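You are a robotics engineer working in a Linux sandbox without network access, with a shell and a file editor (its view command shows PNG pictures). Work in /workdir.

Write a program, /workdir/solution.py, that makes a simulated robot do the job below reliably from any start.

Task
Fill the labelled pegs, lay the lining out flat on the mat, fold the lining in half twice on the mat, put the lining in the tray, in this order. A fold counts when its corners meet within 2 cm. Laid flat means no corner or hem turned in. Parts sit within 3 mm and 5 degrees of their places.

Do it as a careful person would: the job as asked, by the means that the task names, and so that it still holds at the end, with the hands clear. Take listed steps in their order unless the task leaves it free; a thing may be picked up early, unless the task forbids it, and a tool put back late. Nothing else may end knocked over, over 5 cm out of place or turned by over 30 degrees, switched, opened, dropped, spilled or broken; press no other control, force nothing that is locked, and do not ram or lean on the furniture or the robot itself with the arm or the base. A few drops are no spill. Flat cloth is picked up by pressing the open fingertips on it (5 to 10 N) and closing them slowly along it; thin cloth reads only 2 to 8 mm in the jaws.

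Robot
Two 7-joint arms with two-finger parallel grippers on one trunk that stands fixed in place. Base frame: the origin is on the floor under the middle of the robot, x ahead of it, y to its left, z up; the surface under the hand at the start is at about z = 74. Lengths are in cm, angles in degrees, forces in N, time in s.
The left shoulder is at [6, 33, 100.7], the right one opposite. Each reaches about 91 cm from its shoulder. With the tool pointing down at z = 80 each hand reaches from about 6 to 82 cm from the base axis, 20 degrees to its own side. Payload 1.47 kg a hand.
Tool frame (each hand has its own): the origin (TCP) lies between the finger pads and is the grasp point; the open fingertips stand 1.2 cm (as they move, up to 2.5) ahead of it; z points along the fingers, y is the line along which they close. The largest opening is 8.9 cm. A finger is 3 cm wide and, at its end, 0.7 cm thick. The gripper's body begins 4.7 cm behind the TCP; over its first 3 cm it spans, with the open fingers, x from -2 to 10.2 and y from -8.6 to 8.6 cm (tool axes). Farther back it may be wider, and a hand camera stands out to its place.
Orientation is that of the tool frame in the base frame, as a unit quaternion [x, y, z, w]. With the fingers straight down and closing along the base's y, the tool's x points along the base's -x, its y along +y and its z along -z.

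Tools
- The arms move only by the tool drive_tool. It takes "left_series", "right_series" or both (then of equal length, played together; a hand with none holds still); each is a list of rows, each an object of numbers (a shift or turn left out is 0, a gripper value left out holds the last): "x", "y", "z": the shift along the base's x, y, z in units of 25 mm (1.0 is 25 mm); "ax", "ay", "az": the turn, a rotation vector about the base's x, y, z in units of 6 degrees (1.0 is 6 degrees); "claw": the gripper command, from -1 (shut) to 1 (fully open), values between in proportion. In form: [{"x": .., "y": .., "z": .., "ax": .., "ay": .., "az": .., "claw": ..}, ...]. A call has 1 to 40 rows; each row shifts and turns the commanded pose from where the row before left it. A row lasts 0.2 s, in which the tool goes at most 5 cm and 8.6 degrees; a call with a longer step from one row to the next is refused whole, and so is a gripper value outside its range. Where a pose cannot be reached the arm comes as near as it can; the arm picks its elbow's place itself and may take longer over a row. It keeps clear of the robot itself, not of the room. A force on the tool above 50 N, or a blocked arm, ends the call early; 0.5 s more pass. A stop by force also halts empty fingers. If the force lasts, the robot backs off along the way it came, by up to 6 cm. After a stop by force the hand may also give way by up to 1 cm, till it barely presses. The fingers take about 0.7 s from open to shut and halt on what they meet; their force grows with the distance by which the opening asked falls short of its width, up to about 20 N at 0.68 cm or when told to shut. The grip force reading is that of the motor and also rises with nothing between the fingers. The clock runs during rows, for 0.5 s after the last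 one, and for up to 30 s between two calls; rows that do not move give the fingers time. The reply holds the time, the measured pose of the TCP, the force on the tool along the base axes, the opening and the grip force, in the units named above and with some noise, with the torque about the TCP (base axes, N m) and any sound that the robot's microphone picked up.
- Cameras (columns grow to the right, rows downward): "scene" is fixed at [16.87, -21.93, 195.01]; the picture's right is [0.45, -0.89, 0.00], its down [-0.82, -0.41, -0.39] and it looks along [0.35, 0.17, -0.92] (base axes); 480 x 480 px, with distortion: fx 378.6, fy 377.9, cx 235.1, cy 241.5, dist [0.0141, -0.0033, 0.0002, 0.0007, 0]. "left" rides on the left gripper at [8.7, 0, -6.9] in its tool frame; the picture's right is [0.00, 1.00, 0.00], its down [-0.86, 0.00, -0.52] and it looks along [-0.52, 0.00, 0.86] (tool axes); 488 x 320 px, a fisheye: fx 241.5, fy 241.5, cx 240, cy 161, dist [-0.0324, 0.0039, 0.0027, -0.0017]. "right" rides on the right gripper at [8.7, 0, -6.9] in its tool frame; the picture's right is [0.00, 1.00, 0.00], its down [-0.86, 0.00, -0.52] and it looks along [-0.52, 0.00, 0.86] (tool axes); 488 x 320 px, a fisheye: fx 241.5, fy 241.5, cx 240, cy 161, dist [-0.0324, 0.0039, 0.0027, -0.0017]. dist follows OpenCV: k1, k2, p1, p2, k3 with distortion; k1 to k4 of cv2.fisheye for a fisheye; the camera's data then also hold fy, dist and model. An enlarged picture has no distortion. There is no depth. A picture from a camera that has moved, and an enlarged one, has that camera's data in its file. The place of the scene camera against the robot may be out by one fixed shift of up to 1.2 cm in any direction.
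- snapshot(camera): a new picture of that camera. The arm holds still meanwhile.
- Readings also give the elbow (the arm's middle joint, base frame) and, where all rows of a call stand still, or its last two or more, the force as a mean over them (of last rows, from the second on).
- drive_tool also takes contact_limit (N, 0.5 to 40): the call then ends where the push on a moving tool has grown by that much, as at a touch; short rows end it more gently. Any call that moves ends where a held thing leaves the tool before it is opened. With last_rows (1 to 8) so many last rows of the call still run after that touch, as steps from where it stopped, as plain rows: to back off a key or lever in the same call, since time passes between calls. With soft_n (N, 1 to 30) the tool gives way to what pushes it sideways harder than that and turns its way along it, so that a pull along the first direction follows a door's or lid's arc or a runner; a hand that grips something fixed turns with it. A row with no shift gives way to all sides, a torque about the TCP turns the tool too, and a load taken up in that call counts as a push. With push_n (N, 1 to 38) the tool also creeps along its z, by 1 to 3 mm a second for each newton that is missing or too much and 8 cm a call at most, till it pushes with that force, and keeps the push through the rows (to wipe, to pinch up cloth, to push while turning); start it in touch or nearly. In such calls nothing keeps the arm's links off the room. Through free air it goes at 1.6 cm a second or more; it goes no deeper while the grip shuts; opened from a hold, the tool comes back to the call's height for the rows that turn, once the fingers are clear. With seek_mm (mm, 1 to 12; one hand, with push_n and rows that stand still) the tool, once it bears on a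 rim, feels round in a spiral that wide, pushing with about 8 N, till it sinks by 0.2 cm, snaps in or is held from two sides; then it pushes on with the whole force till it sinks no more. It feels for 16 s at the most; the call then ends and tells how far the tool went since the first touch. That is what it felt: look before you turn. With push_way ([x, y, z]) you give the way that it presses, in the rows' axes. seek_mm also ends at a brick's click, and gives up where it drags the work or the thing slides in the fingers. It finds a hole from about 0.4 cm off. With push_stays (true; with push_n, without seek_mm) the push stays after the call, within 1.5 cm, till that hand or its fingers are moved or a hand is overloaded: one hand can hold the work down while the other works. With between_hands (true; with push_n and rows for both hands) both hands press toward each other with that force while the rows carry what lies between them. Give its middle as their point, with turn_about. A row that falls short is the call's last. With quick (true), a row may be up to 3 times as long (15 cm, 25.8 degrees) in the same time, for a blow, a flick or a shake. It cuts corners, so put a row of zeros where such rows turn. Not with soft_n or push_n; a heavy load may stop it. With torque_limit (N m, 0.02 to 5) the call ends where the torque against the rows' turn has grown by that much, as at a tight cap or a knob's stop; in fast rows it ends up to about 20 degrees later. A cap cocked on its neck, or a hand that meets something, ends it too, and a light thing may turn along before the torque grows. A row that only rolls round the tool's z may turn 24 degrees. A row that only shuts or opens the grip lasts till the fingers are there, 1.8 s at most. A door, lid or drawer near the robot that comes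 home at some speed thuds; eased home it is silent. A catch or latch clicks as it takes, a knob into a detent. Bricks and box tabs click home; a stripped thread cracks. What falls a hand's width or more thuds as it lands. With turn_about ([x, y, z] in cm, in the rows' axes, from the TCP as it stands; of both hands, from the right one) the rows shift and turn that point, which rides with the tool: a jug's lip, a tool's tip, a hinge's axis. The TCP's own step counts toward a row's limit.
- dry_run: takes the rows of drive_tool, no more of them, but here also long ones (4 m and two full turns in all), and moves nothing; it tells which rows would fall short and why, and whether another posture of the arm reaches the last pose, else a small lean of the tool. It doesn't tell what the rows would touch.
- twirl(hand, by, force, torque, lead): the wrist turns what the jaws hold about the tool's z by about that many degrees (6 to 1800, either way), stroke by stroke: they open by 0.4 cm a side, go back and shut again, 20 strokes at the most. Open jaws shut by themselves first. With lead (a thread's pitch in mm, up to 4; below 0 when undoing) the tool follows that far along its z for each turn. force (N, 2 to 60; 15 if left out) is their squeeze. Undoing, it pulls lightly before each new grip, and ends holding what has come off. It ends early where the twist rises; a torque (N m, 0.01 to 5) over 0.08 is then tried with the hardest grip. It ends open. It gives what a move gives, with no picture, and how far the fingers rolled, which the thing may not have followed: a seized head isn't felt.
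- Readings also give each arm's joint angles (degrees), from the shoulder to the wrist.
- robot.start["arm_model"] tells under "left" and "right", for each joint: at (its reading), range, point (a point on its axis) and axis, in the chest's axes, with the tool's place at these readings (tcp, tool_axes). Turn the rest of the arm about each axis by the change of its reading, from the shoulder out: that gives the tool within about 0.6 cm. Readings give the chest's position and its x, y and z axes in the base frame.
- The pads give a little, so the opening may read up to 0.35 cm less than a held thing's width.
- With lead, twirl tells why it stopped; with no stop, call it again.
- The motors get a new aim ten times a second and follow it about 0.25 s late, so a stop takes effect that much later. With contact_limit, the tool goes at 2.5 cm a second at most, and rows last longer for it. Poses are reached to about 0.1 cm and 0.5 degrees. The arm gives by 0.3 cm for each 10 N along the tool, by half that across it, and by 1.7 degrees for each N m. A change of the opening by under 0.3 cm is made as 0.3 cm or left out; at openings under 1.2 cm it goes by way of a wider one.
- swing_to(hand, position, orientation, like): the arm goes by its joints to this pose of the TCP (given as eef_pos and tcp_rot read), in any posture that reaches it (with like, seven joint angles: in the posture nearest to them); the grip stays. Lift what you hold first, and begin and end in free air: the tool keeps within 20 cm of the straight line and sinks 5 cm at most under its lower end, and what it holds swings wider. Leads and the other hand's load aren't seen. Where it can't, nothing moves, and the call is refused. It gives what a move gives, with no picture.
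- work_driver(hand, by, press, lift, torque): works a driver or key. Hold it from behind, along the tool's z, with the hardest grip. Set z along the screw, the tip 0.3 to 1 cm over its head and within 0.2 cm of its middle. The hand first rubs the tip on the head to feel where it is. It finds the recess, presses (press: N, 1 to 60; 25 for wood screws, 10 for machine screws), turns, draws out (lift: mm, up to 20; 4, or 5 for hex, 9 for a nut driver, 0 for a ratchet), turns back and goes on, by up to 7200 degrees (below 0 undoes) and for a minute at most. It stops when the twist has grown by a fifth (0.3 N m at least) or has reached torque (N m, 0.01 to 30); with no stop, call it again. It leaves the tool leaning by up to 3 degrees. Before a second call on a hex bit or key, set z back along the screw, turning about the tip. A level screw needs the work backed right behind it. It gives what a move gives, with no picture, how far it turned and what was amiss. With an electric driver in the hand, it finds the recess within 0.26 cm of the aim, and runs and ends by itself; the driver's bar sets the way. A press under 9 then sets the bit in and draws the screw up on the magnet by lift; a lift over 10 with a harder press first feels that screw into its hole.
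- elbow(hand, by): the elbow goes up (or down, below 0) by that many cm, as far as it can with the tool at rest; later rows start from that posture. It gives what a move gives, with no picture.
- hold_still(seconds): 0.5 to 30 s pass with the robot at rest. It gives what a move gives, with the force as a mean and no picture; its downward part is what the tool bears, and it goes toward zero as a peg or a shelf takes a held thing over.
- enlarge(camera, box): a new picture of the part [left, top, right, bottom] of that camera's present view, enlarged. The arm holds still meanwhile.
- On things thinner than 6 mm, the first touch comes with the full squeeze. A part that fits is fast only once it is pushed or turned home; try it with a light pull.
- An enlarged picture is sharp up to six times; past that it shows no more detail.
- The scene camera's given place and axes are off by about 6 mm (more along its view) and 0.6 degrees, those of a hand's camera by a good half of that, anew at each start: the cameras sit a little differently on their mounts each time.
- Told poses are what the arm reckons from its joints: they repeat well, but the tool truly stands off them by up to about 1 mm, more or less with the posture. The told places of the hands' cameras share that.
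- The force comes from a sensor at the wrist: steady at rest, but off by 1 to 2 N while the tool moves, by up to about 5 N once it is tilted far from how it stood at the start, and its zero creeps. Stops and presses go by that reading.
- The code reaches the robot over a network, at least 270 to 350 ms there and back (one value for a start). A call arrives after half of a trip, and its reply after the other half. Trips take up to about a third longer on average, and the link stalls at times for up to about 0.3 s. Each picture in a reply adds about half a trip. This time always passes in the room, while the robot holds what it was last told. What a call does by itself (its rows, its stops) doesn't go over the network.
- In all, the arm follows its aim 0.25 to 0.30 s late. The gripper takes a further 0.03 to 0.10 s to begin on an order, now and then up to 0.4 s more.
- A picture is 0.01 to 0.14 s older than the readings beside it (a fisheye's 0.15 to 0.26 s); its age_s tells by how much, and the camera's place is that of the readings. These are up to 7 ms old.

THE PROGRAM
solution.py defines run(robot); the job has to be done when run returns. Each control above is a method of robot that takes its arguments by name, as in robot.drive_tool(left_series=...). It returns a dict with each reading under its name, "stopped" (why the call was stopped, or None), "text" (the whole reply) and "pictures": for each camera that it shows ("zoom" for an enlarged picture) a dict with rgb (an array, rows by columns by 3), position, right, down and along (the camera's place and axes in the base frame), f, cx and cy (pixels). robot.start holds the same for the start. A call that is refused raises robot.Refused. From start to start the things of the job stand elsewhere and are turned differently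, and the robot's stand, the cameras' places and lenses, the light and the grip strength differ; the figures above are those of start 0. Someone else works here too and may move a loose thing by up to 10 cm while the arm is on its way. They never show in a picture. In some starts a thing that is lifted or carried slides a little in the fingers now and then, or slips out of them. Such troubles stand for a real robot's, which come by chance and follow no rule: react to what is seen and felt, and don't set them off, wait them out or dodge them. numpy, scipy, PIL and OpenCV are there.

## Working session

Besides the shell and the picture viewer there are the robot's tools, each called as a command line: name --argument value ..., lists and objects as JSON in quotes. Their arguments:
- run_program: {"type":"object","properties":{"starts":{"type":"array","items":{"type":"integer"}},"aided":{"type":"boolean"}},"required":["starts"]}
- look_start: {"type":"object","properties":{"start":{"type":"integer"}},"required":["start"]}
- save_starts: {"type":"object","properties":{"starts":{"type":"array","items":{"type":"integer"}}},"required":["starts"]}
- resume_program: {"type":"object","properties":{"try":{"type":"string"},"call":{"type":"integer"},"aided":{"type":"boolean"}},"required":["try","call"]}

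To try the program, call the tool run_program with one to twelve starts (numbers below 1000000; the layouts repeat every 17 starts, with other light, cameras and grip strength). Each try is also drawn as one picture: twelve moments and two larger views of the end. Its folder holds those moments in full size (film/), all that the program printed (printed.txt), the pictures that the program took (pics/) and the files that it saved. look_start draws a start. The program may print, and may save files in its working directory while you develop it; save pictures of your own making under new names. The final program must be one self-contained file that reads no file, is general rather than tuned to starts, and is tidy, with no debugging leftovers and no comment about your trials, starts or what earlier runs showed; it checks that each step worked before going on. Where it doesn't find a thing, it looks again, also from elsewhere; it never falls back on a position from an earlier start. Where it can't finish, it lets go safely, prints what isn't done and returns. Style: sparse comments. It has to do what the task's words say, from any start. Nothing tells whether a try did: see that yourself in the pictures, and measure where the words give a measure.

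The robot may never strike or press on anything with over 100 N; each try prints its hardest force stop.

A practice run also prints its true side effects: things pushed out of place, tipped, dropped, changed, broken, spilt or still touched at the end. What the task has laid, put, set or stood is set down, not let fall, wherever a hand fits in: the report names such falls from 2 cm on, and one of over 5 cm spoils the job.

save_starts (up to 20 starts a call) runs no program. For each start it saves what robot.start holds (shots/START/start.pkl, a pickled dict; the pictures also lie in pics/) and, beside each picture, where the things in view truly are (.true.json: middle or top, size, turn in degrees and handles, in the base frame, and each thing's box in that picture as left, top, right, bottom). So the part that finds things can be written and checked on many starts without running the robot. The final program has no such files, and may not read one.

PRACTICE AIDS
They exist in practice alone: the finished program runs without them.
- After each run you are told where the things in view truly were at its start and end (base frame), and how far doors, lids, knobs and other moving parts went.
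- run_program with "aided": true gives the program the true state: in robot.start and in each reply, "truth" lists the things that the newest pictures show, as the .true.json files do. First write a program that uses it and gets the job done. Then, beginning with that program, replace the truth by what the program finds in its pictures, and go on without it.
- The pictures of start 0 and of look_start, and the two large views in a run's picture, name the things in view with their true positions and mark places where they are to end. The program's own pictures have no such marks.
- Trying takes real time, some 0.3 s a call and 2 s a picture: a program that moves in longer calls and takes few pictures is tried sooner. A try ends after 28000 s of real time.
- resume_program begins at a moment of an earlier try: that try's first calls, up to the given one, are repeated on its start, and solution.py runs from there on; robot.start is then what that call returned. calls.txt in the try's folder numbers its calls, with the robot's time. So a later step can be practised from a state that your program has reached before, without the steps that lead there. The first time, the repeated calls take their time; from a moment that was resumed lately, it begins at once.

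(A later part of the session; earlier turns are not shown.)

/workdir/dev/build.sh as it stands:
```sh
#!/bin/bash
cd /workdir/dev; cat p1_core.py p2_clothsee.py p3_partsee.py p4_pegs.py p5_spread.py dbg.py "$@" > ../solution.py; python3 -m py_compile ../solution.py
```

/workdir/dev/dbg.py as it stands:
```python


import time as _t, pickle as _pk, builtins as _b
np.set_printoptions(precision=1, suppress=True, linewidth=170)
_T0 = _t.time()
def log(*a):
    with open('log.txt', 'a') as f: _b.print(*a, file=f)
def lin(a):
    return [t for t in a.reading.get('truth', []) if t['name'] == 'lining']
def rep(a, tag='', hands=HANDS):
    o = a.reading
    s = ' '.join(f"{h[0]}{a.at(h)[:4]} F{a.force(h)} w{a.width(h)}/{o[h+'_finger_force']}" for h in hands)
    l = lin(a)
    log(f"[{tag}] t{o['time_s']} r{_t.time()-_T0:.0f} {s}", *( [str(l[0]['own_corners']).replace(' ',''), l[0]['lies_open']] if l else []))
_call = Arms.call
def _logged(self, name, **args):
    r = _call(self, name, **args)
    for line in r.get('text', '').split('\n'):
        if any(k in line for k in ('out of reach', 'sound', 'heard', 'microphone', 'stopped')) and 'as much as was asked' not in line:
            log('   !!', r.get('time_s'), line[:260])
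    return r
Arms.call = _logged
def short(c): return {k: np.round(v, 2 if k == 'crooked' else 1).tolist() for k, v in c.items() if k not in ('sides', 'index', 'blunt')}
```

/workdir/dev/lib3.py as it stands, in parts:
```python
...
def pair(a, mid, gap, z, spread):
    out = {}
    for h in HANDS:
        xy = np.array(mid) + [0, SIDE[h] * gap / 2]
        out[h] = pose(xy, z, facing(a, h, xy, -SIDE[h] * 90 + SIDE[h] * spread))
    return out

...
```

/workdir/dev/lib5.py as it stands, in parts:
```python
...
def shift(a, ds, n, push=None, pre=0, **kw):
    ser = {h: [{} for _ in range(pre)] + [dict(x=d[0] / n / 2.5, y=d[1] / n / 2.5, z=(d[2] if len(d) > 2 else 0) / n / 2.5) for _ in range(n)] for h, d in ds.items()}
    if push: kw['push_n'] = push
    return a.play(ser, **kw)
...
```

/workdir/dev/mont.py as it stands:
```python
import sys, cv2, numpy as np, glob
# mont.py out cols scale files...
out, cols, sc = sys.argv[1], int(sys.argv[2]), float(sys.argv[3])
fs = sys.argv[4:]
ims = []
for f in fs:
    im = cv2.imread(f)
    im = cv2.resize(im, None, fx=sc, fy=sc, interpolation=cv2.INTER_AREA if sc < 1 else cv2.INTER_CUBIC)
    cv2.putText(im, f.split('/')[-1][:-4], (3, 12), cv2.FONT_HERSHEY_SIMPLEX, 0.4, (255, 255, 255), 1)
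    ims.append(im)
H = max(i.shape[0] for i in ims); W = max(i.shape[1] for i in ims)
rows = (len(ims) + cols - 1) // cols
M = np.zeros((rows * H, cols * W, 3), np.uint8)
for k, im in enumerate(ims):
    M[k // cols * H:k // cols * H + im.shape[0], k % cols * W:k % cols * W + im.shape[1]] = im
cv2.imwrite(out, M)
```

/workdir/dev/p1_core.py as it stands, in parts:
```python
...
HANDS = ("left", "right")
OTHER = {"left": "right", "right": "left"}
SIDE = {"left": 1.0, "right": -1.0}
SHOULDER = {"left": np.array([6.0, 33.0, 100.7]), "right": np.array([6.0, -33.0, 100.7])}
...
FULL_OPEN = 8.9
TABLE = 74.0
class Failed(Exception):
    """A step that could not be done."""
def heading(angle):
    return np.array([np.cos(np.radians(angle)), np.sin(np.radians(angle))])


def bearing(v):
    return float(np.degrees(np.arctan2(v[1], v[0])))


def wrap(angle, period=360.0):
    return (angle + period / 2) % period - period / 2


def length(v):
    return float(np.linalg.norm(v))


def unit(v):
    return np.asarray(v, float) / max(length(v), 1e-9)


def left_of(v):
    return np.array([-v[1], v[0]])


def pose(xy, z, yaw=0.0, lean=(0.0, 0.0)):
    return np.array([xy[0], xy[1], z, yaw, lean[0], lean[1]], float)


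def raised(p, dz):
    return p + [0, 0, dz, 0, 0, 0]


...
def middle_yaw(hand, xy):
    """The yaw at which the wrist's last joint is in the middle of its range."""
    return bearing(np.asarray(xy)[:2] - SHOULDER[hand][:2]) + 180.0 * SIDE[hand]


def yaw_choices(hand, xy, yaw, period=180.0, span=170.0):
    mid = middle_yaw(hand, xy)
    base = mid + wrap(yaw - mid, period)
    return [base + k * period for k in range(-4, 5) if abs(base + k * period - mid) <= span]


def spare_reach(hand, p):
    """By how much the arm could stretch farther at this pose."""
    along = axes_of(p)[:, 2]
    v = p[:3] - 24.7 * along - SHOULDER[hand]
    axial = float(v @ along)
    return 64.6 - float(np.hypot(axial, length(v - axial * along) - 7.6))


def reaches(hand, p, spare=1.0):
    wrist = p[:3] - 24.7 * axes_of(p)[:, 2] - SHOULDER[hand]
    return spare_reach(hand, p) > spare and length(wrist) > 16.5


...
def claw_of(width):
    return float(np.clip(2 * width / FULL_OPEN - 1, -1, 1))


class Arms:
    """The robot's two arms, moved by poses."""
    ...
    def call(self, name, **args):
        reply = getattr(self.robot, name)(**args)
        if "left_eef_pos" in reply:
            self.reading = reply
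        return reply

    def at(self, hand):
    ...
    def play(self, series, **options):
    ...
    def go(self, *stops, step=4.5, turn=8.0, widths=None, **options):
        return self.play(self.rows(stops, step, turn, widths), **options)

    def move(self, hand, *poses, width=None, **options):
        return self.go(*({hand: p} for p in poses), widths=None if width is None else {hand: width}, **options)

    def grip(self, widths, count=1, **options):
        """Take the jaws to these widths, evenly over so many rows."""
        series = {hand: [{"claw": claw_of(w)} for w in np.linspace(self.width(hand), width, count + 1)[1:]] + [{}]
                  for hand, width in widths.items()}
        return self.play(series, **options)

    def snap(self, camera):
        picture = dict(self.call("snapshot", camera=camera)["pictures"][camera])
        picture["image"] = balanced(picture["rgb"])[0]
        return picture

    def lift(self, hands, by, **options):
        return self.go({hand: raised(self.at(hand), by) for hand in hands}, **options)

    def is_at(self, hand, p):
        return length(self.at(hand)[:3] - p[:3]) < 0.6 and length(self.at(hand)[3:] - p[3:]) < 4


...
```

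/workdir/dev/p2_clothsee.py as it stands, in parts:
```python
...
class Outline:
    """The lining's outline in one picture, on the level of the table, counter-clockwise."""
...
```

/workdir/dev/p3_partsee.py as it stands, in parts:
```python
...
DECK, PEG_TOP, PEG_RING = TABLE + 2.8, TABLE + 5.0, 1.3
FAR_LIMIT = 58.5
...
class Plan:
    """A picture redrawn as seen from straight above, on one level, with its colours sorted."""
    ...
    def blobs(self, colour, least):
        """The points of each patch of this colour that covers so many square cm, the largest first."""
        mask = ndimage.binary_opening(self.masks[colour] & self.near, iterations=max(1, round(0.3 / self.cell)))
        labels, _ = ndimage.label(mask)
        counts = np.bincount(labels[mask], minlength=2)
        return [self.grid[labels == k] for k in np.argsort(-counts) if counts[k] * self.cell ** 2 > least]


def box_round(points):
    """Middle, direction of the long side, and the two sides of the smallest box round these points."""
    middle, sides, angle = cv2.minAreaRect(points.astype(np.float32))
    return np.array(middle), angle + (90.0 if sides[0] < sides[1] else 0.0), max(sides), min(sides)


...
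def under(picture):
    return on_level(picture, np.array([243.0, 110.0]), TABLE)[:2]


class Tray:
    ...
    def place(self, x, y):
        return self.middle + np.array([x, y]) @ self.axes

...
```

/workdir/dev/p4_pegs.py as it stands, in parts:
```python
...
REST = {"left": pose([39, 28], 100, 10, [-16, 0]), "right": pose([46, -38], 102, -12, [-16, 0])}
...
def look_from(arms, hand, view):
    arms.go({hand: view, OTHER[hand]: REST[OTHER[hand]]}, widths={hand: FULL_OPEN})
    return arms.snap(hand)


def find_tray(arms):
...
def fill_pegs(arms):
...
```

```bash
cd /workdir/dev; cp p5_spread.py old_p5.py; cat > p5_spread.py <<'E'


# ---------------------------------------------------------------- handling the lining

LONG, SHORT = 39.6, 32.4
TOUCH = TABLE + 2.4
TENT, ALONG, INSIDE = 4.2, 4.3, 1.6


def find_board(arms):
    for view in (REST["left"], pose([40, 38], 104, 20, [-16, 0])):
        picture = look_from(arms, "left", view)
        plan = Plan(picture, under(picture), 26, TABLE + 0.8, 0.2)
        plan.near &= plan.grid[..., 0] > 23
        for points in plan.blobs("wood", 110):
            middle, yaw, long, short = box_round(points)
            if abs(long - 24) < 3 and abs(short - 7.5) < 1.5:
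                return middle, yaw
    raise Failed("the board is not in view")


def slide_board(arms, middle, yaw, by):
    """Take the board by its long edges and slide it so far to the left."""
    yaw = 90 + wrap(yaw - 90, 180)
    grasp = pose(middle - 4 * heading(yaw), TABLE + 1.75, yaw)
    arms.move("left", raised(grasp, 8), raised(grasp, 2), width=FULL_OPEN)
    arms.move("left", grasp, step=0.5, contact_limit=4)
    arms.grip({"left": 6.8}, 3)
    arms.move("left", grasp + [0, by, 0.2, 0, 0, 0], step=1.5)
    arms.grip({"left": FULL_OPEN}, 2)
    arms.lift(["left"], 9)


def in_reach(hand, p):
    """This pose, with the fingers leaning outwards as far as the reach calls for."""
    way = unit(p[:2] - SHOULDER[hand][:2])
    leans = (p + np.r_[0, 0, 0, 0, angle * way] for angle in range(0, 50, 5))
    return next((q for q in leans if spare_reach(hand, q) > 2.5), p)


def parked(arms, busy):
    return {hand: REST[hand] for hand in HANDS if hand not in busy and hand not in arms.holding}


def see(arms, hand, xy, z=112, yaw=None):
    """The outline from a camera straight over this place."""
    if yaw is None:
        yaw = SIDE[hand] * max(0.0, SIDE[hand] * middle_yaw(hand, xy) - 160)
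    view = pose(xy + 6.5 * heading(yaw), z, yaw, -16 * heading(yaw))
    arms.go({hand: view, **parked(arms, [hand])}, widths={hand: FULL_OPEN})
    return Outline(arms.snap(hand))


def survey(arms, home):
    outline = see(arms, "right", home)
    if outline.middle[1] > home[1] + 14 or not outline.seen.all():
        xy = np.clip(outline.middle, [36, -20], [52, 36])
        outline = see(arms, "left" if xy[1] > 0 else "right", xy, 104 if xy[0] > 44 else 112)
    return outline


def claw_rows(start, end, count, shift=(0, 0)):
    return [dict(claw=claw_of(width), x=shift[0] / count / 2.5, y=shift[1] / count / 2.5)
            for width in np.linspace(start, end, count + 1)[1:]]


def land(arms, spots, width):
    """Bring the fingertips to just over these spots."""
    high = {hand: in_reach(hand, raised(spot, np.clip(arms.at(hand)[2] - spot[2], 3, 14))) for hand, spot in spots.items()}
    if any(not arms.is_at(hand, rest) for hand, rest in parked(arms, spots).items()):
        arms.go(parked(arms, spots))
    arms.go(high, {hand: raised(spot, 2.5) for hand, spot in spots.items()}, widths=dict.fromkeys(spots, width))
    if not all(arms.is_at(hand, raised(spot, 2.5)) for hand, spot in spots.items()):
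        raise Failed("the lining is out of reach")
    arms.go({hand: raised(spot, 0.5) for hand, spot in spots.items()}, step=0.5, contact_limit=8)


def check_hold(arms):
    if any(arms.width(hand) < 0.08 for hand in arms.holding):
        raise Failed("the lining is not in the fingers")


def pinch(arms, spots, push=8, width=TENT):
    land(arms, spots, width)
    arms.play({hand: [{}] * 3 + claw_rows(width, 0, 5) + [{}] for hand in spots}, push_n=push)
    arms.lift(spots, 3, step=1.5)
    rep(arms, 'pinched', spots)
    check_hold(arms)


def unpinch(arms, hands):
    """Open the fingers outwards while they press on the table, which pulls the pleats out."""
    arms.go({hand: pose(arms.at(hand), TOUCH + 0.7, arms.at(hand)[3]) for hand in hands}, step=1.5)
    away = {hand: unit(arms.at(hand)[:2] - arms.at(OTHER[hand])[:2]) * (len(arms.holding) - 1) for hand in hands}
    arms.play({hand: [{}] * 4 + claw_rows(0.3, TENT + 0.4, 5, 2.4 * away[hand]) + [{}] for hand in hands}, push_n=5)
    for hand in hands:
        del arms.holding[hand]
    arms.lift(hands, 7)


def bear(arms, *stops, step=3.0):
    """Move hands that hold the lining."""
    stops = [{hand: in_reach(hand, p) for hand, p in stop.items()} for stop in stops]
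    arms.go(*stops, step=step)
    check_hold(arms)
    if any(length(arms.at(hand)[:3] - p[:3]) > 3 for hand, p in stops[-1].items()):
        raise Failed("the lining cannot be carried there")


def put_down(arms, home):
    """Lower whatever part of the lining the hands hold to the mat and let go of it."""
    hands = list(arms.holding)
    arms.holding.clear()
    if hands:
        low = {hand: pose(np.clip(arms.at(hand)[:2], home - [12, 17], home + [12, 42]), TOUCH + 3, arms.at(hand)[3])
               for hand in hands}
        arms.go(low, step=3)
        arms.grip(dict.fromkeys(hands, TENT))
    arms.go({hand: raised(arms.at(hand), max(0.0, 90 - arms.at(hand)[2])) for hand in HANDS})


# ---------------------------------------------------------------- laying the lining flat

def at_corner(arms, hand, corner, towards, facing):
    """The pose that pinches one hem near the corner, such that the hand can turn the corner to `facing`."""
    u, v = sorted(corner["sides"], key=lambda side: -side @ towards)
    xy = corner["tip"] + ALONG * u + INSIDE * unit(v - (v @ u) * u)
    turn = wrap(facing - bearing(corner["inward"]))
    yaw = min(yaw_choices(hand, xy, bearing(u) + 90), key=lambda y: abs(y + turn - 80 * SIDE[hand]))
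    arms.holding[hand] = yaw + turn - facing
    return pose(xy, TOUCH, yaw)


def flaw(corner):
    """How unlike a plain, flat corner of the lining this one is."""
    runs = min(max(corner["runs"]), 7) + min(*corner["runs"], 5)
    return abs(corner["angle"] - 88) + 100 * corner["crooked"] + 4 * (12 - runs)


def straighter_side(corner):
    return corner["sides"][int(np.argmax(corner["runs"]))]


def free_corners(arms, hand, outline):
    """The corners that this hand can get at, clear of the table's edge, the leaflet and the other hand."""
    found = []
    for corner in outline.corners():
        xy = corner["tip"] + 3 * corner["inward"]
        if (xy[0] > 24 and (xy[0] < FAR_LIMIT - 2 or xy[1] > 27) and reaches(hand, pose(xy, TOUCH + 3), 2)
                and length(xy - arms.at(OTHER[hand])[:2]) > 20 * (OTHER[hand] in arms.holding)):
            found.append(corner)
    if not found:
        raise Failed("no corner of the lining is in reach")
    return found


def abreast(arms, middle, gap, z, across=90, splay=0):
    """The hands side by side along `across`; the held corners face each other, turned aside by `splay`."""
    facing = {"left": across - 180 + splay, "right": across - splay}
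    return {hand: pose(middle + SIDE[hand] * gap / 2 * heading(across), z, arms.holding[hand] + facing[hand])
            for hand in HANDS}


def tauten(arms, middle, z, across=90, splay=0):
    """Lift the lining, draw the hands apart until it is taut and return their distance."""
    gap = length(arms.at("left")[:3] - arms.at("right")[:3]) - 1.5
    bear(arms, {hand: raised(arms.at(hand), 6) for hand in HANDS}, abreast(arms, middle, gap, z, across, splay))
    apart = abreast(arms, middle, 50, z, across, splay)
    arms.go({hand: np.r_[apart[hand][:4], arms.at(hand)[4:]] for hand in HANDS}, step=0.5, contact_limit=3)
    check_hold(arms)
    rep(arms, 'taut')
    return length(arms.at("left")[:3] - arms.at("right")[:3]) - 0.5


def lay_by_hem(arms, home, gap, across, splay):
    """Let the lining hang from the hem between the hands, draw it out on the mat and let go."""
    way = heading(across + 2 * splay)
    depth = SHORT if across == 90 else LONG
    end = home + way * (depth / 2 - INSIDE)
    start = np.minimum(end - way * (depth + 2), [55, 99])
    top = TOUCH + depth - INSIDE + 1

    def stop(share, z):
        return abreast(arms, start + share * (end - start), gap, z, across, splay)

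    bear(arms, stop(0, top + 1))
    bear(arms, stop(0.06, top - 2), stop(0.5, (top + TOUCH) / 2), stop(0.92, TOUCH + 3.5), stop(1, TOUCH + 1.5), step=2.5)
    unpinch(arms, HANDS)


def trail(arms, home):
    """Let the lining hang from the left hand and lay it down as a rope."""
    here, yaw = arms.at("left"), arms.holding["left"] - 90
    bear(arms, {"left": pose(here[:2] * 0.6 + [17, 10], 106, here[3] * 0.6 + yaw * 0.4)},
         {"left": pose([43, 12], 127, yaw, [12, -8])}, {"left": pose(home + [2, -10], 126, yaw, [18, -28])}, step=4)
    bear(arms, {"left": pose(home + [3, 18], 103, yaw, [5, -5])}, {"left": pose(home + [3, 42], 82, yaw)}, step=3.5)


def open_out(arms, home, outline):
    """From any state: the rope's tail is a corner, and the stretched diagonal lays the next corner bare."""
    corner = min(free_corners(arms, "left", outline), key=flaw)
    log('corner', short(corner), round(flaw(corner)))
    pinch(arms, {"left": at_corner(arms, "left", corner, straighter_side(corner), -90)})
    trail(arms, home)
    rep(arms, 'trailed', ['left'])
    held = arms.at("left")[:2]
    corner = max(free_corners(arms, "right", see(arms, "right", home + [2, 2], 104)),
                 key=lambda c: length(c["tip"] - held) - flaw(c) / 8)
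    log('tail', short(corner), round(flaw(corner)))
    pinch(arms, {"right": at_corner(arms, "right", corner, straighter_side(corner), 90)})
    gap = tauten(arms, home + [-10, 6], 104)
    for _ in range(2):
        log('gap', round(gap, 1))
        middle = home + [0, gap / 2 - 16]
        bear(arms, abreast(arms, middle + [-12, 0], gap, 104), abreast(arms, middle + [10, 0], gap, 81),
             abreast(arms, middle + [13, 0], gap, 78), step=2.5)
        unpinch(arms, ["left"])
        held = arms.at("right")[:2]
        corners = free_corners(arms, "left", see(arms, "left", home + [0, 12], 104))
        for c in corners: log('  ', short(c), round(flaw(c)), round(length(c['tip'] - held), 1))
        rep(arms, 'triangle', [])
        corner = min(corners, key=lambda c: c["tip"][0] + flaw(c) / 2)
        pinch(arms, {"left": at_corner(arms, "left", corner, held - corner["tip"], -45)})
        gap = tauten(arms, home + [4, 2], 104, 90, 45)
        if gap < LONG - 3:
            break
    log('hem gap', round(gap, 1))
    lay_by_hem(arms, home, gap, 90 if gap > SHORT - 5 else 180, 45)


def best_hem(outline):
    """Two plain corners that are joined by a hem, and the way that this hem faces."""
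    corners = outline.corners()
    hems = []
    for a in corners:
        for b in corners:
            span = b["tip"] - a["tip"]
            if min(abs(length(span) - size + 1) for size in (LONG, SHORT)) > 2.8:
                continue
            way = round(wrap(bearing(span) - 90) / 90) % 4 * 90
            aligned = min(a["sides"][0] @ unit(span), -b["sides"][1] @ unit(span)) > 0.94
            fits = abs(length(span) + 1 - (SHORT if way % 180 else LONG)) < 3.5
            if aligned and fits and 22 < min(a["tip"][0], b["tip"][0]) and max(a["tip"][0], b["tip"][0]) < 59.5:
                hems.append((max(flaw(a), flaw(b)) + (way > 0) * 4 + (way % 180 > 0) * 8, a, b, way))
    return min(hems, key=lambda hem: hem[0]) if hems else (np.inf,)


def hang_again(arms, home, a, b, way):
    across, splay = {0: (90, -45), 90: (0, 45), 180: (90, 45), 270: (180, 45)}[way]
    left, right = (b, a) if way == 0 else (a, b)
    span = right["tip"] - left["tip"]
    pinch(arms, {"left": at_corner(arms, "left", left, span, across - 180 + splay),
                 "right": at_corner(arms, "right", right, -span, across - splay)})
    lay_by_hem(arms, home, tauten(arms, home, 98, across, splay), across, splay)


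def outermost(outline):
    """The outline's four outermost points, counter-clockwise from the near right one."""
    yaw = wrap(box_round(outline.points)[1], 90)
    return np.array([outline.points[np.argmax(outline.points @ heading(yaw + turn))] for turn in (-135, -45, 45, 135)])


def rectangle_on(corners, deep, wide):
    """The rectangle of this size that lies closest to these four corners."""
    plain = np.array([[-1, -1], [1, -1], [1, 1], [-1, 1]]) * [deep / 2, wide / 2]
    spokes = corners - corners.mean(0)
    yaw = bearing([(plain * spokes).sum(), (plain[:, 0] * spokes[:, 1] - plain[:, 1] * spokes[:, 0]).sum()])
    return corners.mean(0) + plain @ [heading(yaw), heading(yaw + 90)]


def smooth(arms, corners, wanted, pair):
    """Draw two corners out to their places with the shut fingertips on them."""
    spots, series = {}, {}
    for hand, k in zip(HANDS, pair):
        inward = unit(unit(corners[k - 1] - corners[k]) + unit(corners[k - 3] - corners[k]))
        spots[hand] = pose(corners[k] + 4.5 * inward, TOUCH, 25 * SIDE[hand])
        x, y = wanted[k] - corners[k] - inward
        series[hand] = [{}] * 4 + [dict(x=x / 20, y=y / 20)] * 8
    land(arms, spots, 0)
    arms.play(series, push_n=4)
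    arms.lift(HANDS, 6)


def lay_flat(arms, home):
    smoothed = 0
    for _ in range(10):
        try:
            outline = survey(arms, home)
            corners = outermost(outline)
            wanted = rectangle_on(corners, SHORT, LONG)
            off, share = np.linalg.norm(wanted - corners, axis=1), outline.area / (LONG * SHORT)
            plain = sum(flaw(c) < 40 and np.linalg.norm(corners - c["tip"], axis=1).min() < 1.5 for c in outline.corners())
            rep(arms, 'LOOK', []); log('  share', round(share, 3), 'off', off, 'plain', plain, 'corners', corners.tolist() and str(corners).replace('\n', ''), [round(flaw(c)) for c in outline.corners()])
            if off.max() < 0.8 and share > 0.965 and plain == 4:
                return corners
            if off.max() < 3.5 and share > 0.88 and plain == 4 and smoothed < 2:
                log('SMOOTH')
                smooth(arms, corners, wanted, max([(2, 1), (3, 0)], key=lambda pair: off[list(pair)].sum()))
                smoothed += 1
                continue
            smoothed = 0
            hem = best_hem(outline)
            if hem[0] < 35:
                log('HANG', round(hem[0]), hem[3])
                hang_again(arms, home, *hem[1:])
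            else:
                log('OPEN')
                open_out(arms, home, outline)
        except Failed as trouble:
            log('TROUBLE', trouble)
            put_down(arms, home)
    raise Failed("the lining does not lie flat")
E
cat > p6_fold.py <<'E'


# ---------------------------------------------------------------- folding the lining

LEAN = 35.0


def measure(arms, xy, z=112):
    """The outermost corners as the mean of two opposite views, which cancels the camera's errors."""
    return np.mean([outermost(see(arms, "right", xy, z, yaw)) for yaw in (0, -180)], axis=0)


def drape(arms, end, way, across, hang):
    """Lift the pinched crest until both halves hang free, then draw them out on the mat and let go."""
    gap = length(arms.at("left")[:2] - arms.at("right")[:2])
    turn = wrap(across - bearing(arms.at("left") - arms.at("right")))
    yaws = {hand: arms.at(hand)[3] + turn for hand in HANDS}
    run, free = hang + 6, TABLE + 0.7 + hang

    def stop(share, z, lean=0.0):
        return {hand: pose(end - (1 - share) * run * way + SIDE[hand] * gap / 2 * heading(across), z, yaws[hand], -lean * way)
                for hand in HANDS}

    bear(arms, {hand: raised(arms.at(hand), 0.5 * hang) for hand in HANDS}, stop(0, free + 2), step=2.5)
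    rep(arms, 'up')
    bear(arms, stop(0.25, free - 0.7), stop(0.55, free - 0.32 * hang, 0.4 * LEAN), stop(0.89, TABLE + 6, LEAN),
         stop(1, TABLE + 3.9, LEAN), step=2)
    rep(arms, 'down')
    arms.grip(dict.fromkeys(HANDS, 3))
    arms.holding.clear()
    arms.go(stop(1 + 2.5 / run, TABLE + 8, LEAN), stop(1, TABLE + 14), step=2)


def fold_first(arms, home):
    corners = measure(arms, home)
    log('flat', str(corners).replace('\n', ''), np.linalg.norm(corners - np.roll(corners, -1, 0), axis=1)); truth(arms, 'FLAT')
    right, left = corners[:2].mean(0), corners[2:].mean(0)
    way = unit(left - right)
    arms.holding = dict.fromkeys(HANDS, 0)
    pinch(arms, {"left": pose(left - 3 * way, TOUCH, bearing(way) + 180),
                 "right": pose(right + 3 * way, TOUCH, bearing(way) - 180)})
    drape(arms, home + [6.5, 0], heading(0), 90, SHORT / 2)
    corners = measure(arms, home + [-1.5, 0], 106)
    log('half', str(corners).replace('\n', ''), np.linalg.norm(corners - np.roll(corners, -1, 0), axis=1)); truth(arms, 'FOLD1')
    return corners


def fold_second(arms, home, corners):
    """Both layers rise together only at the first fold, so the crest is coaxed up from there to the hems."""
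    near, far = corners[[0, 3]].mean(0), corners[[1, 2]].mean(0)
    way = unit(far - near)
    yaw = bearing(way)
    for inside in (2, 6.3, 10.6):
        land(arms, {"right": pose(far - inside * way, TOUCH, yaw - 180)}, 4.4)
        arms.play({"right": [{}] * 3 + claw_rows(4.4, 2, 3)}, push_n=12)
        arms.lift(["right"], 0.8)
        arms.grip({"right": 4.4})
        arms.lift(["right"], 2.5)
        rep(arms, 'zip', ['right'])
    arms.holding = dict.fromkeys(HANDS, 0)
    arms.move("right", pose(far - 1.5 * way, TOUCH + 4, yaw - 180))
    pinch(arms, {"left": pose(near + 2 * way, TOUCH, yaw), "right": pose(far - 1.5 * way, TOUCH, yaw - 180)}, 14, 4.4)
    drape(arms, home + [0, -11], heading(-90), 180, LONG / 2)
    corners = measure(arms, home + [0, -1], 100)
    log('quarter', str(corners).replace('\n', ''), np.linalg.norm(corners - np.roll(corners, -1, 0), axis=1)); truth(arms, 'FOLD2')
    return corners


def put_in_tray(arms, corners):
    tray = find_tray(arms)
    edge = unit(corners[1] - corners[0])
    crest = corners[0] + 7 * edge
    back = left_of(edge)
    grasp = pose(crest + 0.3 * back, TABLE + 3.0, bearing(edge), LEAN * back)
    arms.move("right", grasp + np.r_[-4 * back, 12, 0, 0, 0], grasp + np.r_[-3 * back, 2.5, 0, 0, 0], width=4)
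    arms.move("right", grasp + np.r_[-3 * back, 0.4, 0, 0, 0], step=0.5, contact_limit=4)
    arms.call('enlarge', camera='right', box=[160, 110, 330, 280])
    arms.move("right", np.r_[grasp[:2], arms.at("right")[2] + 0.1, grasp[3:]], step=0.5)
    arms.call('enlarge', camera='right', box=[160, 110, 330, 280])
    arms.grip({"right": 0}, 3)
    arms.holding = {"right": 0}
    rep(arms, 'crest', ['right'])
    check_hold(arms)
    aside = (crest - corners[:2].mean(0)) @ edge

    def stop(y, z):
        return {"right": pose(tray.place(-3.8 + aside, y), z, tray.yaw, LEAN * tray.axes[1])}

    bear(arms, {"right": raised(grasp, 2) - np.r_[2 * back, 0, 0, 0, 0]}, stop(14, DECK + 6), stop(-4, DECK + 6), stop(-9.5, DECK + 4), step=2)
    arms.go(stop(-9.9, TABLE + 4.4), step=0.5, contact_limit=4)
    rep(arms, 'tray', ['right'])
    arms.grip({"right": 2.6})
    arms.holding.clear()
    arms.go(stop(-12, TABLE + 9), stop(-10, TABLE + 16), step=2)
    corners = outermost(see(arms, "right", tray.well, 100))
    truth(arms, 'TRAY')
E
cat >> dbg.py <<'E'
def truth(a, tag):
    l = lin(a)
    if not l: return log(tag, 'no truth')
    k = np.array(l[0]['own_corners'])
    g = [round(length(k[i] - k[j]), 1) for i, j in ((0, 1), (2, 3), (0, 3), (1, 2), (0, 2), (1, 3))]
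    log(tag, 't', a.reading['time_s'], 'gaps', g, 'open', l[0]['lies_open'], 'top', l[0]['top_z'], str(l[0]['own_corners']).replace(' ', ''))
E
cat > e30.py <<'E'
def run(robot):
    a = Arms(robot)
    try:
        tray = fill_pegs(a)
        home = np.array([40.0, tray.middle[1] + 36.5])
        middle, yaw = find_board(a)
        slide_board(a, middle, yaw, min(15, home[1] + 42 - middle[1]))
        log('CLOTH', a.reading['time_s'])
        lay_flat(a, home)
        put_in_tray(a, fold_second(a, home, fold_first(a, home)))
    except Failed as e:
        log('FAILED', e)
        print('FAILED', e)
        a.snap('scene')
    print(a.reading['time_s'], round(_t.time()-_T0))
E
sed -i 's/p5_spread.py dbg.py/p5_spread.py p6_fold.py dbg.py/' build.sh; ./build.sh e30.py
cat > e31.py <<'E'
def run(robot):
    a = Arms(robot)
    home = np.array([40.0, -5.5])
    try:
        log('CLOTH', a.reading['time_s'])
        lay_flat(a, home)
        put_in_tray(a, fold_second(a, home, fold_first(a, home)))
    except Failed as e:
        log('FAILED', e)
        print('FAILED', e)
        a.snap('scene')
    print(a.reading['time_s'], round(_t.time()-_T0))
E
./build.sh e31.py
```

```text
(no output)
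```

resume_program --try "047_start3" --call 164 --aided true

```text
start 3: the program ran to its end; ended at 567 s after 94 calls; force stops 0; side effects: none; picture: runs/048_start3/film.png
truly, at the start (base frame, cm): spool of red thread middle [31.9, 15.8, 77.3], turned -26.0 degrees; roll of teal binding middle [30.7, 33.3, 75.8], turned 163.0 degrees; roll of black webbing middle [32.5, 22.4, 76.0], turned -97.0 degrees; lining middle [49.7, 19.2, 76.0], its own corners [[46.0, 21.7, 74.1], [41.8, 11.9, 75.5], [58.5, 20.6, 74.1], [52.6, 33.5, 74.1]], 28% lying open; mat top [54.5, -8.0, 74.0], turned -90.0 degrees; tray top [37.7, -42.0, 74.5], turned -90.0 degrees; trimmings board middle [30.6, 25.6, 74.4], turned -102.0 degrees; leaflet middle [77.5, -13.3, 87.3], turned -72.0 degrees; tray middle [41.5, -42.0, 76.5], turned -90.0 degrees
truly, at the end (base frame, cm): spool of red thread middle [52.8, -33.8, 79.3], turned -25.0 degrees; roll of teal binding middle [52.8, -41.9, 77.8], turned 163.0 degrees; roll of black webbing middle [52.8, -50.2, 78.0], turned -89.0 degrees; lining middle [40.3, -6.5, 74.2], its own corners [[24.0, 12.8, 75.0], [25.0, -25.6, 74.1], [56.5, -22.7, 74.1], [56.3, 13.0, 74.1]], 98% lying open; mat top [54.5, -8.0, 74.0], turned -90.0 degrees; tray top [37.7, -42.0, 74.5], turned -90.0 degrees; tray middle [41.5, -42.0, 76.5], turned -90.0 degrees; leaflet middle [77.5, -13.3, 87.3], turned -72.0 degrees; trimmings board middle [30.6, 36.5, 74.4], turned -102.0 degrees
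FAILED the lining does not lie flat
566.0 736
```

```bash
cd /workdir; cut -c1-250 runs/048_start3/log.txt; python3 dev/mont.py tmp/m.png 4 0.95 $(ls runs/048_start3/pics/*right.png | tail -12)
```

```text
CLOTH 333.2
[LOOK] t334.8 r350  [[24.7,15.1,74.8],[28.2,-21.2,74.1],[53.8,-24.9,74.4],[56.7,14.6,74.1]] 0.93
  share 0.974 off [2.2 1.9 0.2 0.2] plain 4 corners [[ 25.8 -23.5] [ 54.2 -25. ] [ 56.7  15.1] [ 24.5  15.5]] [10, 15, 10, 6]
SMOOTH
[LOOK] t349.1 r368  [[23.9,15.5,74.5],[25.4,-22.0,74.1],[52.3,-25.9,74.4],[56.2,13.0,74.1]] 0.95
  share 0.982 off [1.6 1.4 0.2 0.5] plain 4 corners [[ 23.  -24.3] [ 52.3 -26.1] [ 56.2  13.3] [ 23.6  15.8]] [7, 12, 7, 6]
SMOOTH
[LOOK] t365.5 r389  [[23.3,15.1,74.5],[22.9,-22.4,74.1],[49.9,-27.4,74.4],[55.4,11.3,74.1]] 0.94
  share 0.987 off [1.6 1.4 0.1 0.5] plain 4 corners [[ 20.8 -24.7] [ 50.1 -27.7] [ 55.6  11.6] [ 23.   15.4]] [83, 123, 9, 10, 4, 8, 143]
HANG 10 0
[pinched] t381.3 r414 l[ 53.2   7.5  79.2 -11.4] F[-0.7 -4.1 -0.4] w0.77/3.1 r[ 49.1 -23.4  79.2  -5. ] F[0.8 3.8 0. ] w0.84/2.7 [[23.7,15.1,74.5],[23.3,-22.3,74.1],[50.2,-24.4,74.8],[54.8,7.9,74.8]] 0.9
[taut] t385.4 r424 l[40.1  9.7 98.1 -1. ] F[ 0.1 -3.4 -0.1] w0.29/18.1 r[ 40.  -20.7  98.1   3.4] F[ 0.6  3.3 -0.1] w0.29/13.5 [[26.3,14.6,74.5],[24.9,-23.5,74.1],[41.4,-20.3,93.6],[41.6,10.0,93.7]] 0.47
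[LOOK] t401.1 r459  [[24.0,14.2,74.5],[25.4,-24.3,74.3],[55.7,-19.6,74.1],[56.4,14.3,74.1]] 0.96
  share 0.996 off [0.6 1.8 1.2 0.2] plain 4 corners [[ 25.7 -25.1] [ 56.5 -22.3] [ 56.5  14.6] [ 23.6  14.4]] [23, 8, 9, 10]
SMOOTH
[LOOK] t413.4 r479  [[24.4,13.5,74.5],[26.2,-24.9,74.3],[57.1,-20.0,74.1],[56.9,13.3,74.1]] 0.95
  share 0.996 off [0.6 1.7 1.5 0.2] plain 4 corners [[ 26.5 -25.7] [ 57.6 -22.8] [ 56.8  13.7] [ 24.   13.6]] [23, 17, 12, 8]
SMOOTH
[LOOK] t427.6 r501  [[25.8,12.1,74.5],[27.5,-26.0,74.3],[58.7,-22.4,74.1],[58.1,11.5,74.1]] 0.96
  share 0.992 off [0.7 1.7 1.9 0.2] plain 4 corners [[ 27.9 -26.9] [ 59.1 -24.4] [ 58.2  11.7] [ 25.4  12.3]] [26, 17, 19, 11]
HANG 19 0
[pinched] t445.2 r529 l[56.6  7.3 79.2  0.8] F[ 0.  -3.8 -0.2] w0.29/8.1 r[  57.1  -20.3   79.3 -172. ] F[0.4 3.3 0.3] w0.29/9.8 [[26.9,11.7,74.5],[28.3,-26.6,74.3],[57.9,-19.2,74.1],[57.3,9.3,74.1]] 0.91
TROUBLE the lining is not in the fingers
[LOOK] t460.2 r558  [[31.7,10.2,74.4],[30.5,-27.8,74.3],[41.0,-20.7,75.6],[37.6,1.1,74.3]] 0.37
  share 0.384 off [12.3 11.6 11.8 10.8] plain 4 corners [[ 30.9 -28.7] [ 39.5 -28.3] [ 41.4   7. ] [ 31.5  10.4]] [27, 29, 34, 6]
HANG 31 180
[pinched] t477.9 r591 l[ 31.4   6.1  79.3 -18.6] F[-0.2 -0.3 -0.4] w0.2/13.6 r[  31.2  -24.6   79.3 -161.8] F[0.2 0.1 0. ] w0.15/12.0 [[33.8,9.1,76.2],[32.2,-26.7,74.1],[40.3,-20.4,75.6],[38.2,1.9,77.3]] 0.3
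[taut] t482.3 r602 l[40.1 10.4 98.  -1. ] F[ 0.  -3.  -0.3] w0.29/16.7 r[  40.   -21.3   98.  -172.4] F[0.6 2.6 0.2] w0.15/11.9 [[41.8,12.8,91.0],[40.9,-23.2,92.2],[40.6,-21.7,75.0],[40.7,12.3,74.1]] 0.17
[LOOK] t500.3 r634  [[30.7,8.9,74.1],[26.4,-21.5,74.1],[55.1,-24.3,74.1],[54.5,15.1,74.1]] 0.9
  share 0.924 off [2.7 1.8 1.4 4.2] plain 3 corners [[ 25.5 -23.2] [ 55.3 -24.3] [ 54.5  15.5] [ 25.6  10.3]] [36, 16, 6, 50]
HANG 16 0
   !! 515.2 stopped in row 2 (right hand): the held thing left the tool; the commanded pose is now the measured one
[pinched] t515.2 r657 l[53.5 11.5 79.2  3.7] F[ 0.2 -0.3 -0.4] w0.29/14.3 r[ 54.1 -20.1  79.2  -5.8] F[0.4 0.1 0.2] w0.0/3.6 [[30.7,8.9,74.1],[27.0,-21.7,74.1],[56.5,-22.5,74.1],[54.6,12.0,75.0]] 0.87
TROUBLE the lining is not in the fingers
[LOOK] t522.1 r664  [[30.7,9.0,74.1],[27.0,-21.7,74.1],[56.6,-22.3,74.1],[54.3,15.8,74.1]] 0.9
  share 0.935 off [2.4 1.8 1.1 4.2] plain 3 corners [[ 26.5 -23.5] [ 56.9 -22.4] [ 54.3  16.3] [ 25.6  10.2]] [95, 36, 15, 15, 55]
HANG 15 0
[pinched] t536.6 r684 l[53.9 11.5 79.2 11.7] F[ 0.3 -7.3 -0.1] w0.33/7.8 r[ 55.2 -17.7  79.1   1.3] F[-0.2  6.9  0.3] w0.33/7.2 [[30.7,9.0,74.1],[27.3,-21.8,74.1],[56.7,-19.7,74.1],[54.9,12.2,74.9]] 0.85
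[taut] t540.7 r692 l[40.   8.9 97.9  3. ] F[ 0.2 -3.9 -0.3] w0.29/7.3 r[ 40.  -19.9  98.   -4.4] F[0.3 2.9 0.1] w0.29/6.6 [[32.4,9.9,74.1],[29.2,-22.3,74.1],[41.5,-19.3,92.5],[41.1,9.3,93.6]] 0.39
[LOOK] t556.1 r722  [[23.6,13.3,75.0],[24.3,-25.2,74.1],[55.6,-22.4,74.1],[55.8,13.6,74.1]] 0.98
  share 1.018 off [0.4 1.2 0.9 0.1] plain 4 corners [[ 24.8 -26.1] [ 56.2 -23.9] [ 55.8  13.9] [ 23.   13.5]] [19, 20, 15, 6]
SMOOTH
FAILED the lining does not lie flat
```

View /workdir/tmp/m.png

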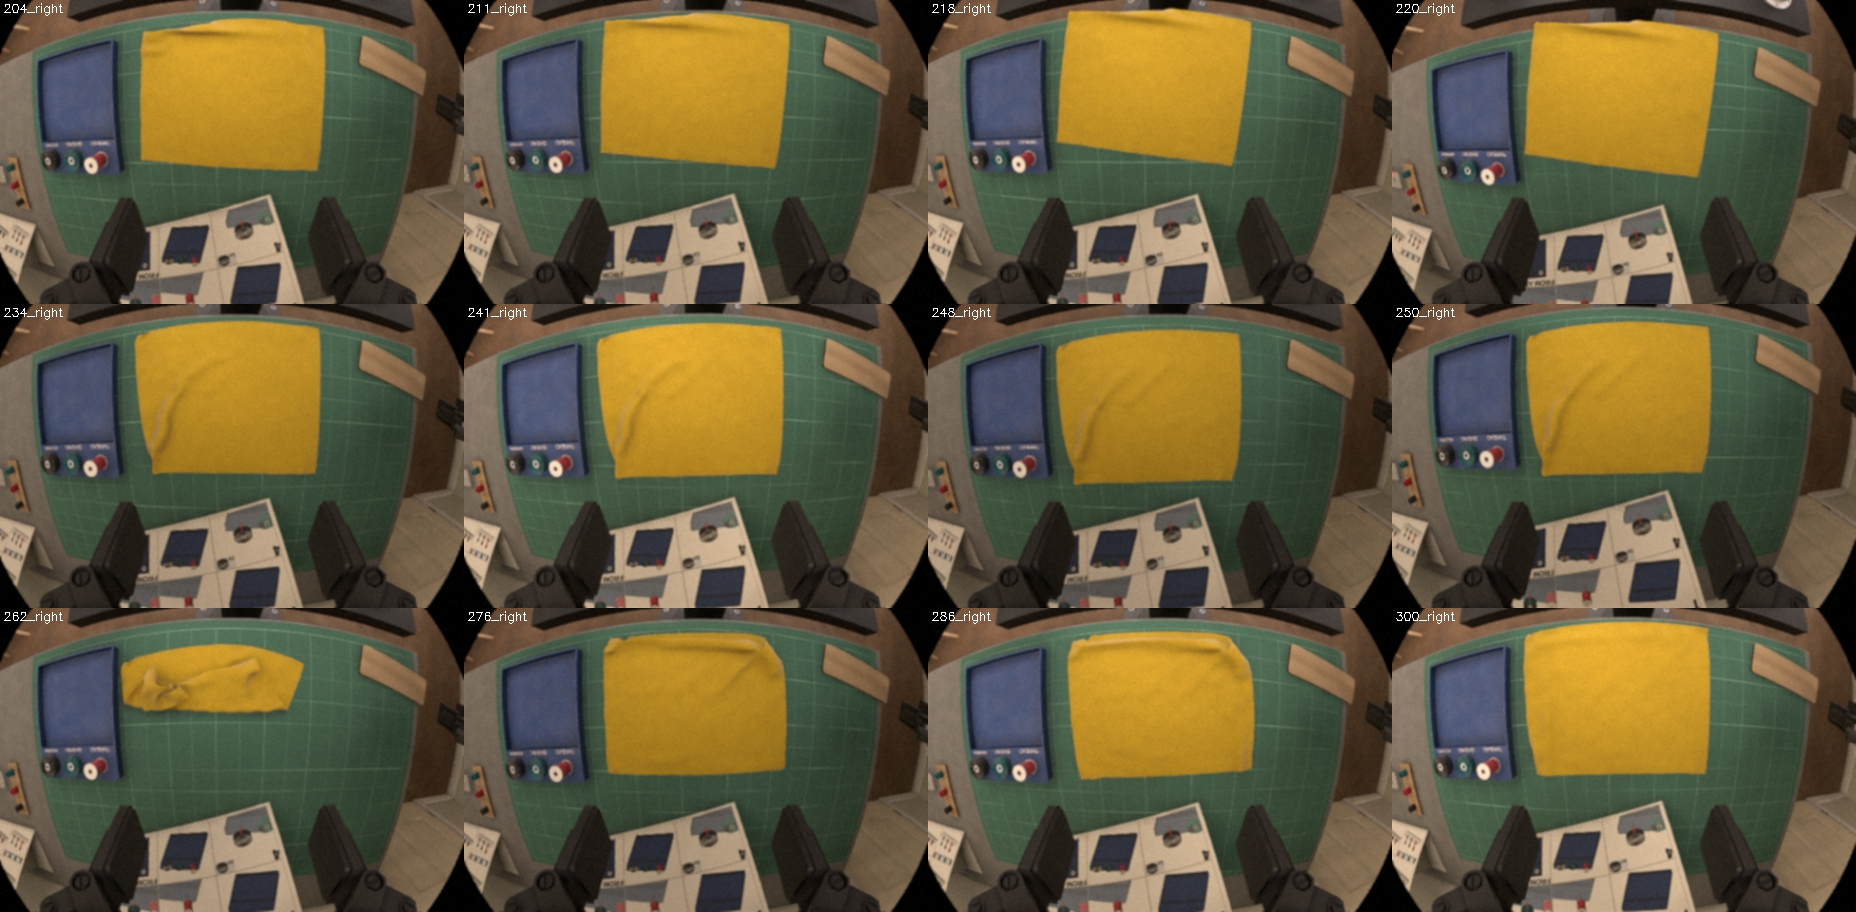

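```bash
cd /workdir/dev; python3 - <<'E'
s=open('p5_spread.py').read()
def sub(a,b):
    global s
    assert s.count(a)==1,(s.count(a),a)
    s=s.replace(a,b)
sub('''    land(arms, spots, width)
    arms.play({hand: [{}] * 3 + claw_rows(width, 0, 5) + [{}] for hand in spots}, push_n=push)
''','''    """Raise a pleat under each hand; the hands close in as far as the pleats shorten the lining between them."""
    land(arms, spots, width)
    series = {}
    for hand, spot in spots.items():
        jaws, towards = heading(spot[3] + 90), unit(spots.get(OTHER[hand], spot)[:2] - spot[:2])
        series[hand] = [{}] * 3 + claw_rows(width, 0, 5, (jaws @ towards) * jaws * width / 2) + [{}]
    arms.play(series, push_n=push)
''')
a=s.index('def unpinch'); b=s.index('def bear')
s=s[:a]+'''def unpinch(arms, hands):
    """Lay the tips of the held corners outwards, then open the fingers on the mat, which pulls the pleats out."""
    stops, series = [{}, {}, {}], {}
    for hand in hands:
        here = arms.at(hand)
        jaws = heading(here[3] + 90)
        out = -jaws * np.sign(jaws @ heading(here[3] - arms.holding.pop(hand)))
        for stop, (back, z, lean) in zip(stops, [(0, 4, 25), (2.5, 0.8, 25), (2, 0.6, 0)]):
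            stop[hand] = pose(here[:2] - back * out, TOUCH + z, here[3], lean * out)
        series[hand] = [{}] * 4 + claw_rows(0.3, TENT + 0.4, 7, 4.4 * out) + [{}]
    arms.go(*stops, step=1.2)
    rep(arms, 'touched', hands)
    arms.play(series, push_n=5)
    arms.lift(hands, 7)
    rep(arms, 'released', [])


'''+s[b:]
sub('''    yaw = min(yaw_choices(hand, xy, bearing(u) + 90), key=lambda y: abs(y + turn - 80 * SIDE[hand]))
''','''    yaw = min(yaw_choices(hand, xy, bearing(u) + 90, span=186), key=lambda y: abs(y + turn - 80 * SIDE[hand]))
    yaw = float(np.clip(yaw, middle_yaw(hand, xy) - 172, middle_yaw(hand, xy) + 172))
''')
sub('''stop(0.92, TOUCH + 3.5), stop(1, TOUCH + 1.5), step=2.5)''','''stop(0.85, TOUCH + 5.5), stop(1, TOUCH + 4), step=2.5)''')
sub('''abreast(arms, middle + [10, 0], gap, 81),
             abreast(arms, middle + [13, 0], gap, 78), step=2.5)''','''abreast(arms, middle + [9, 0], gap, 82),
             abreast(arms, middle + [13, 0], gap, TOUCH + 4), step=2.5)''')
a=s.index('def smooth'); b=s.index('def lay_flat')
s=s[:a]+'''def smooth(arms, corners, pair):
    """Stretch a long hem with the shut fingertips on its corners."""
    spots, series = {}, {}
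    for hand, k, other in zip(HANDS, pair, pair[::-1]):
        along, inward = unit(corners[other] - corners[k]), unit(corners.mean(0) - corners[list(pair)].mean(0))
        spots[hand] = pose(corners[k] + 3.5 * along + 2.5 * inward, TOUCH, 25 * SIDE[hand])
        x, y = -along * np.clip((LONG - length(corners[other] - corners[k])) / 2 + 0.5, 0.5, 2.5) - 0.8 * inward
        series[hand] = [{}] * 4 + [dict(x=x / 15, y=y / 15)] * 6
    land(arms, spots, 0)
    arms.play(series, push_n=4)
    arms.lift(HANDS, 6)


'''+s[b:]
sub("smooth(arms, corners, wanted, max(","smooth(arms, corners, max(")
sub("plain == 4 and smoothed < 2","plain == 4 and smoothed < 1")
sub("for _ in range(10):\n        try:\n            outline = survey(arms, home)\n","for _ in range(6):\n        try:\n            outline = survey(arms, home)\n            if outline.area > 900: arms.call('enlarge', camera='right', box=[115, 0, 370, 215])\n")
open('p5_spread.py','w').write(s)
E
./build.sh e30.py
```

```text
(no output)
```

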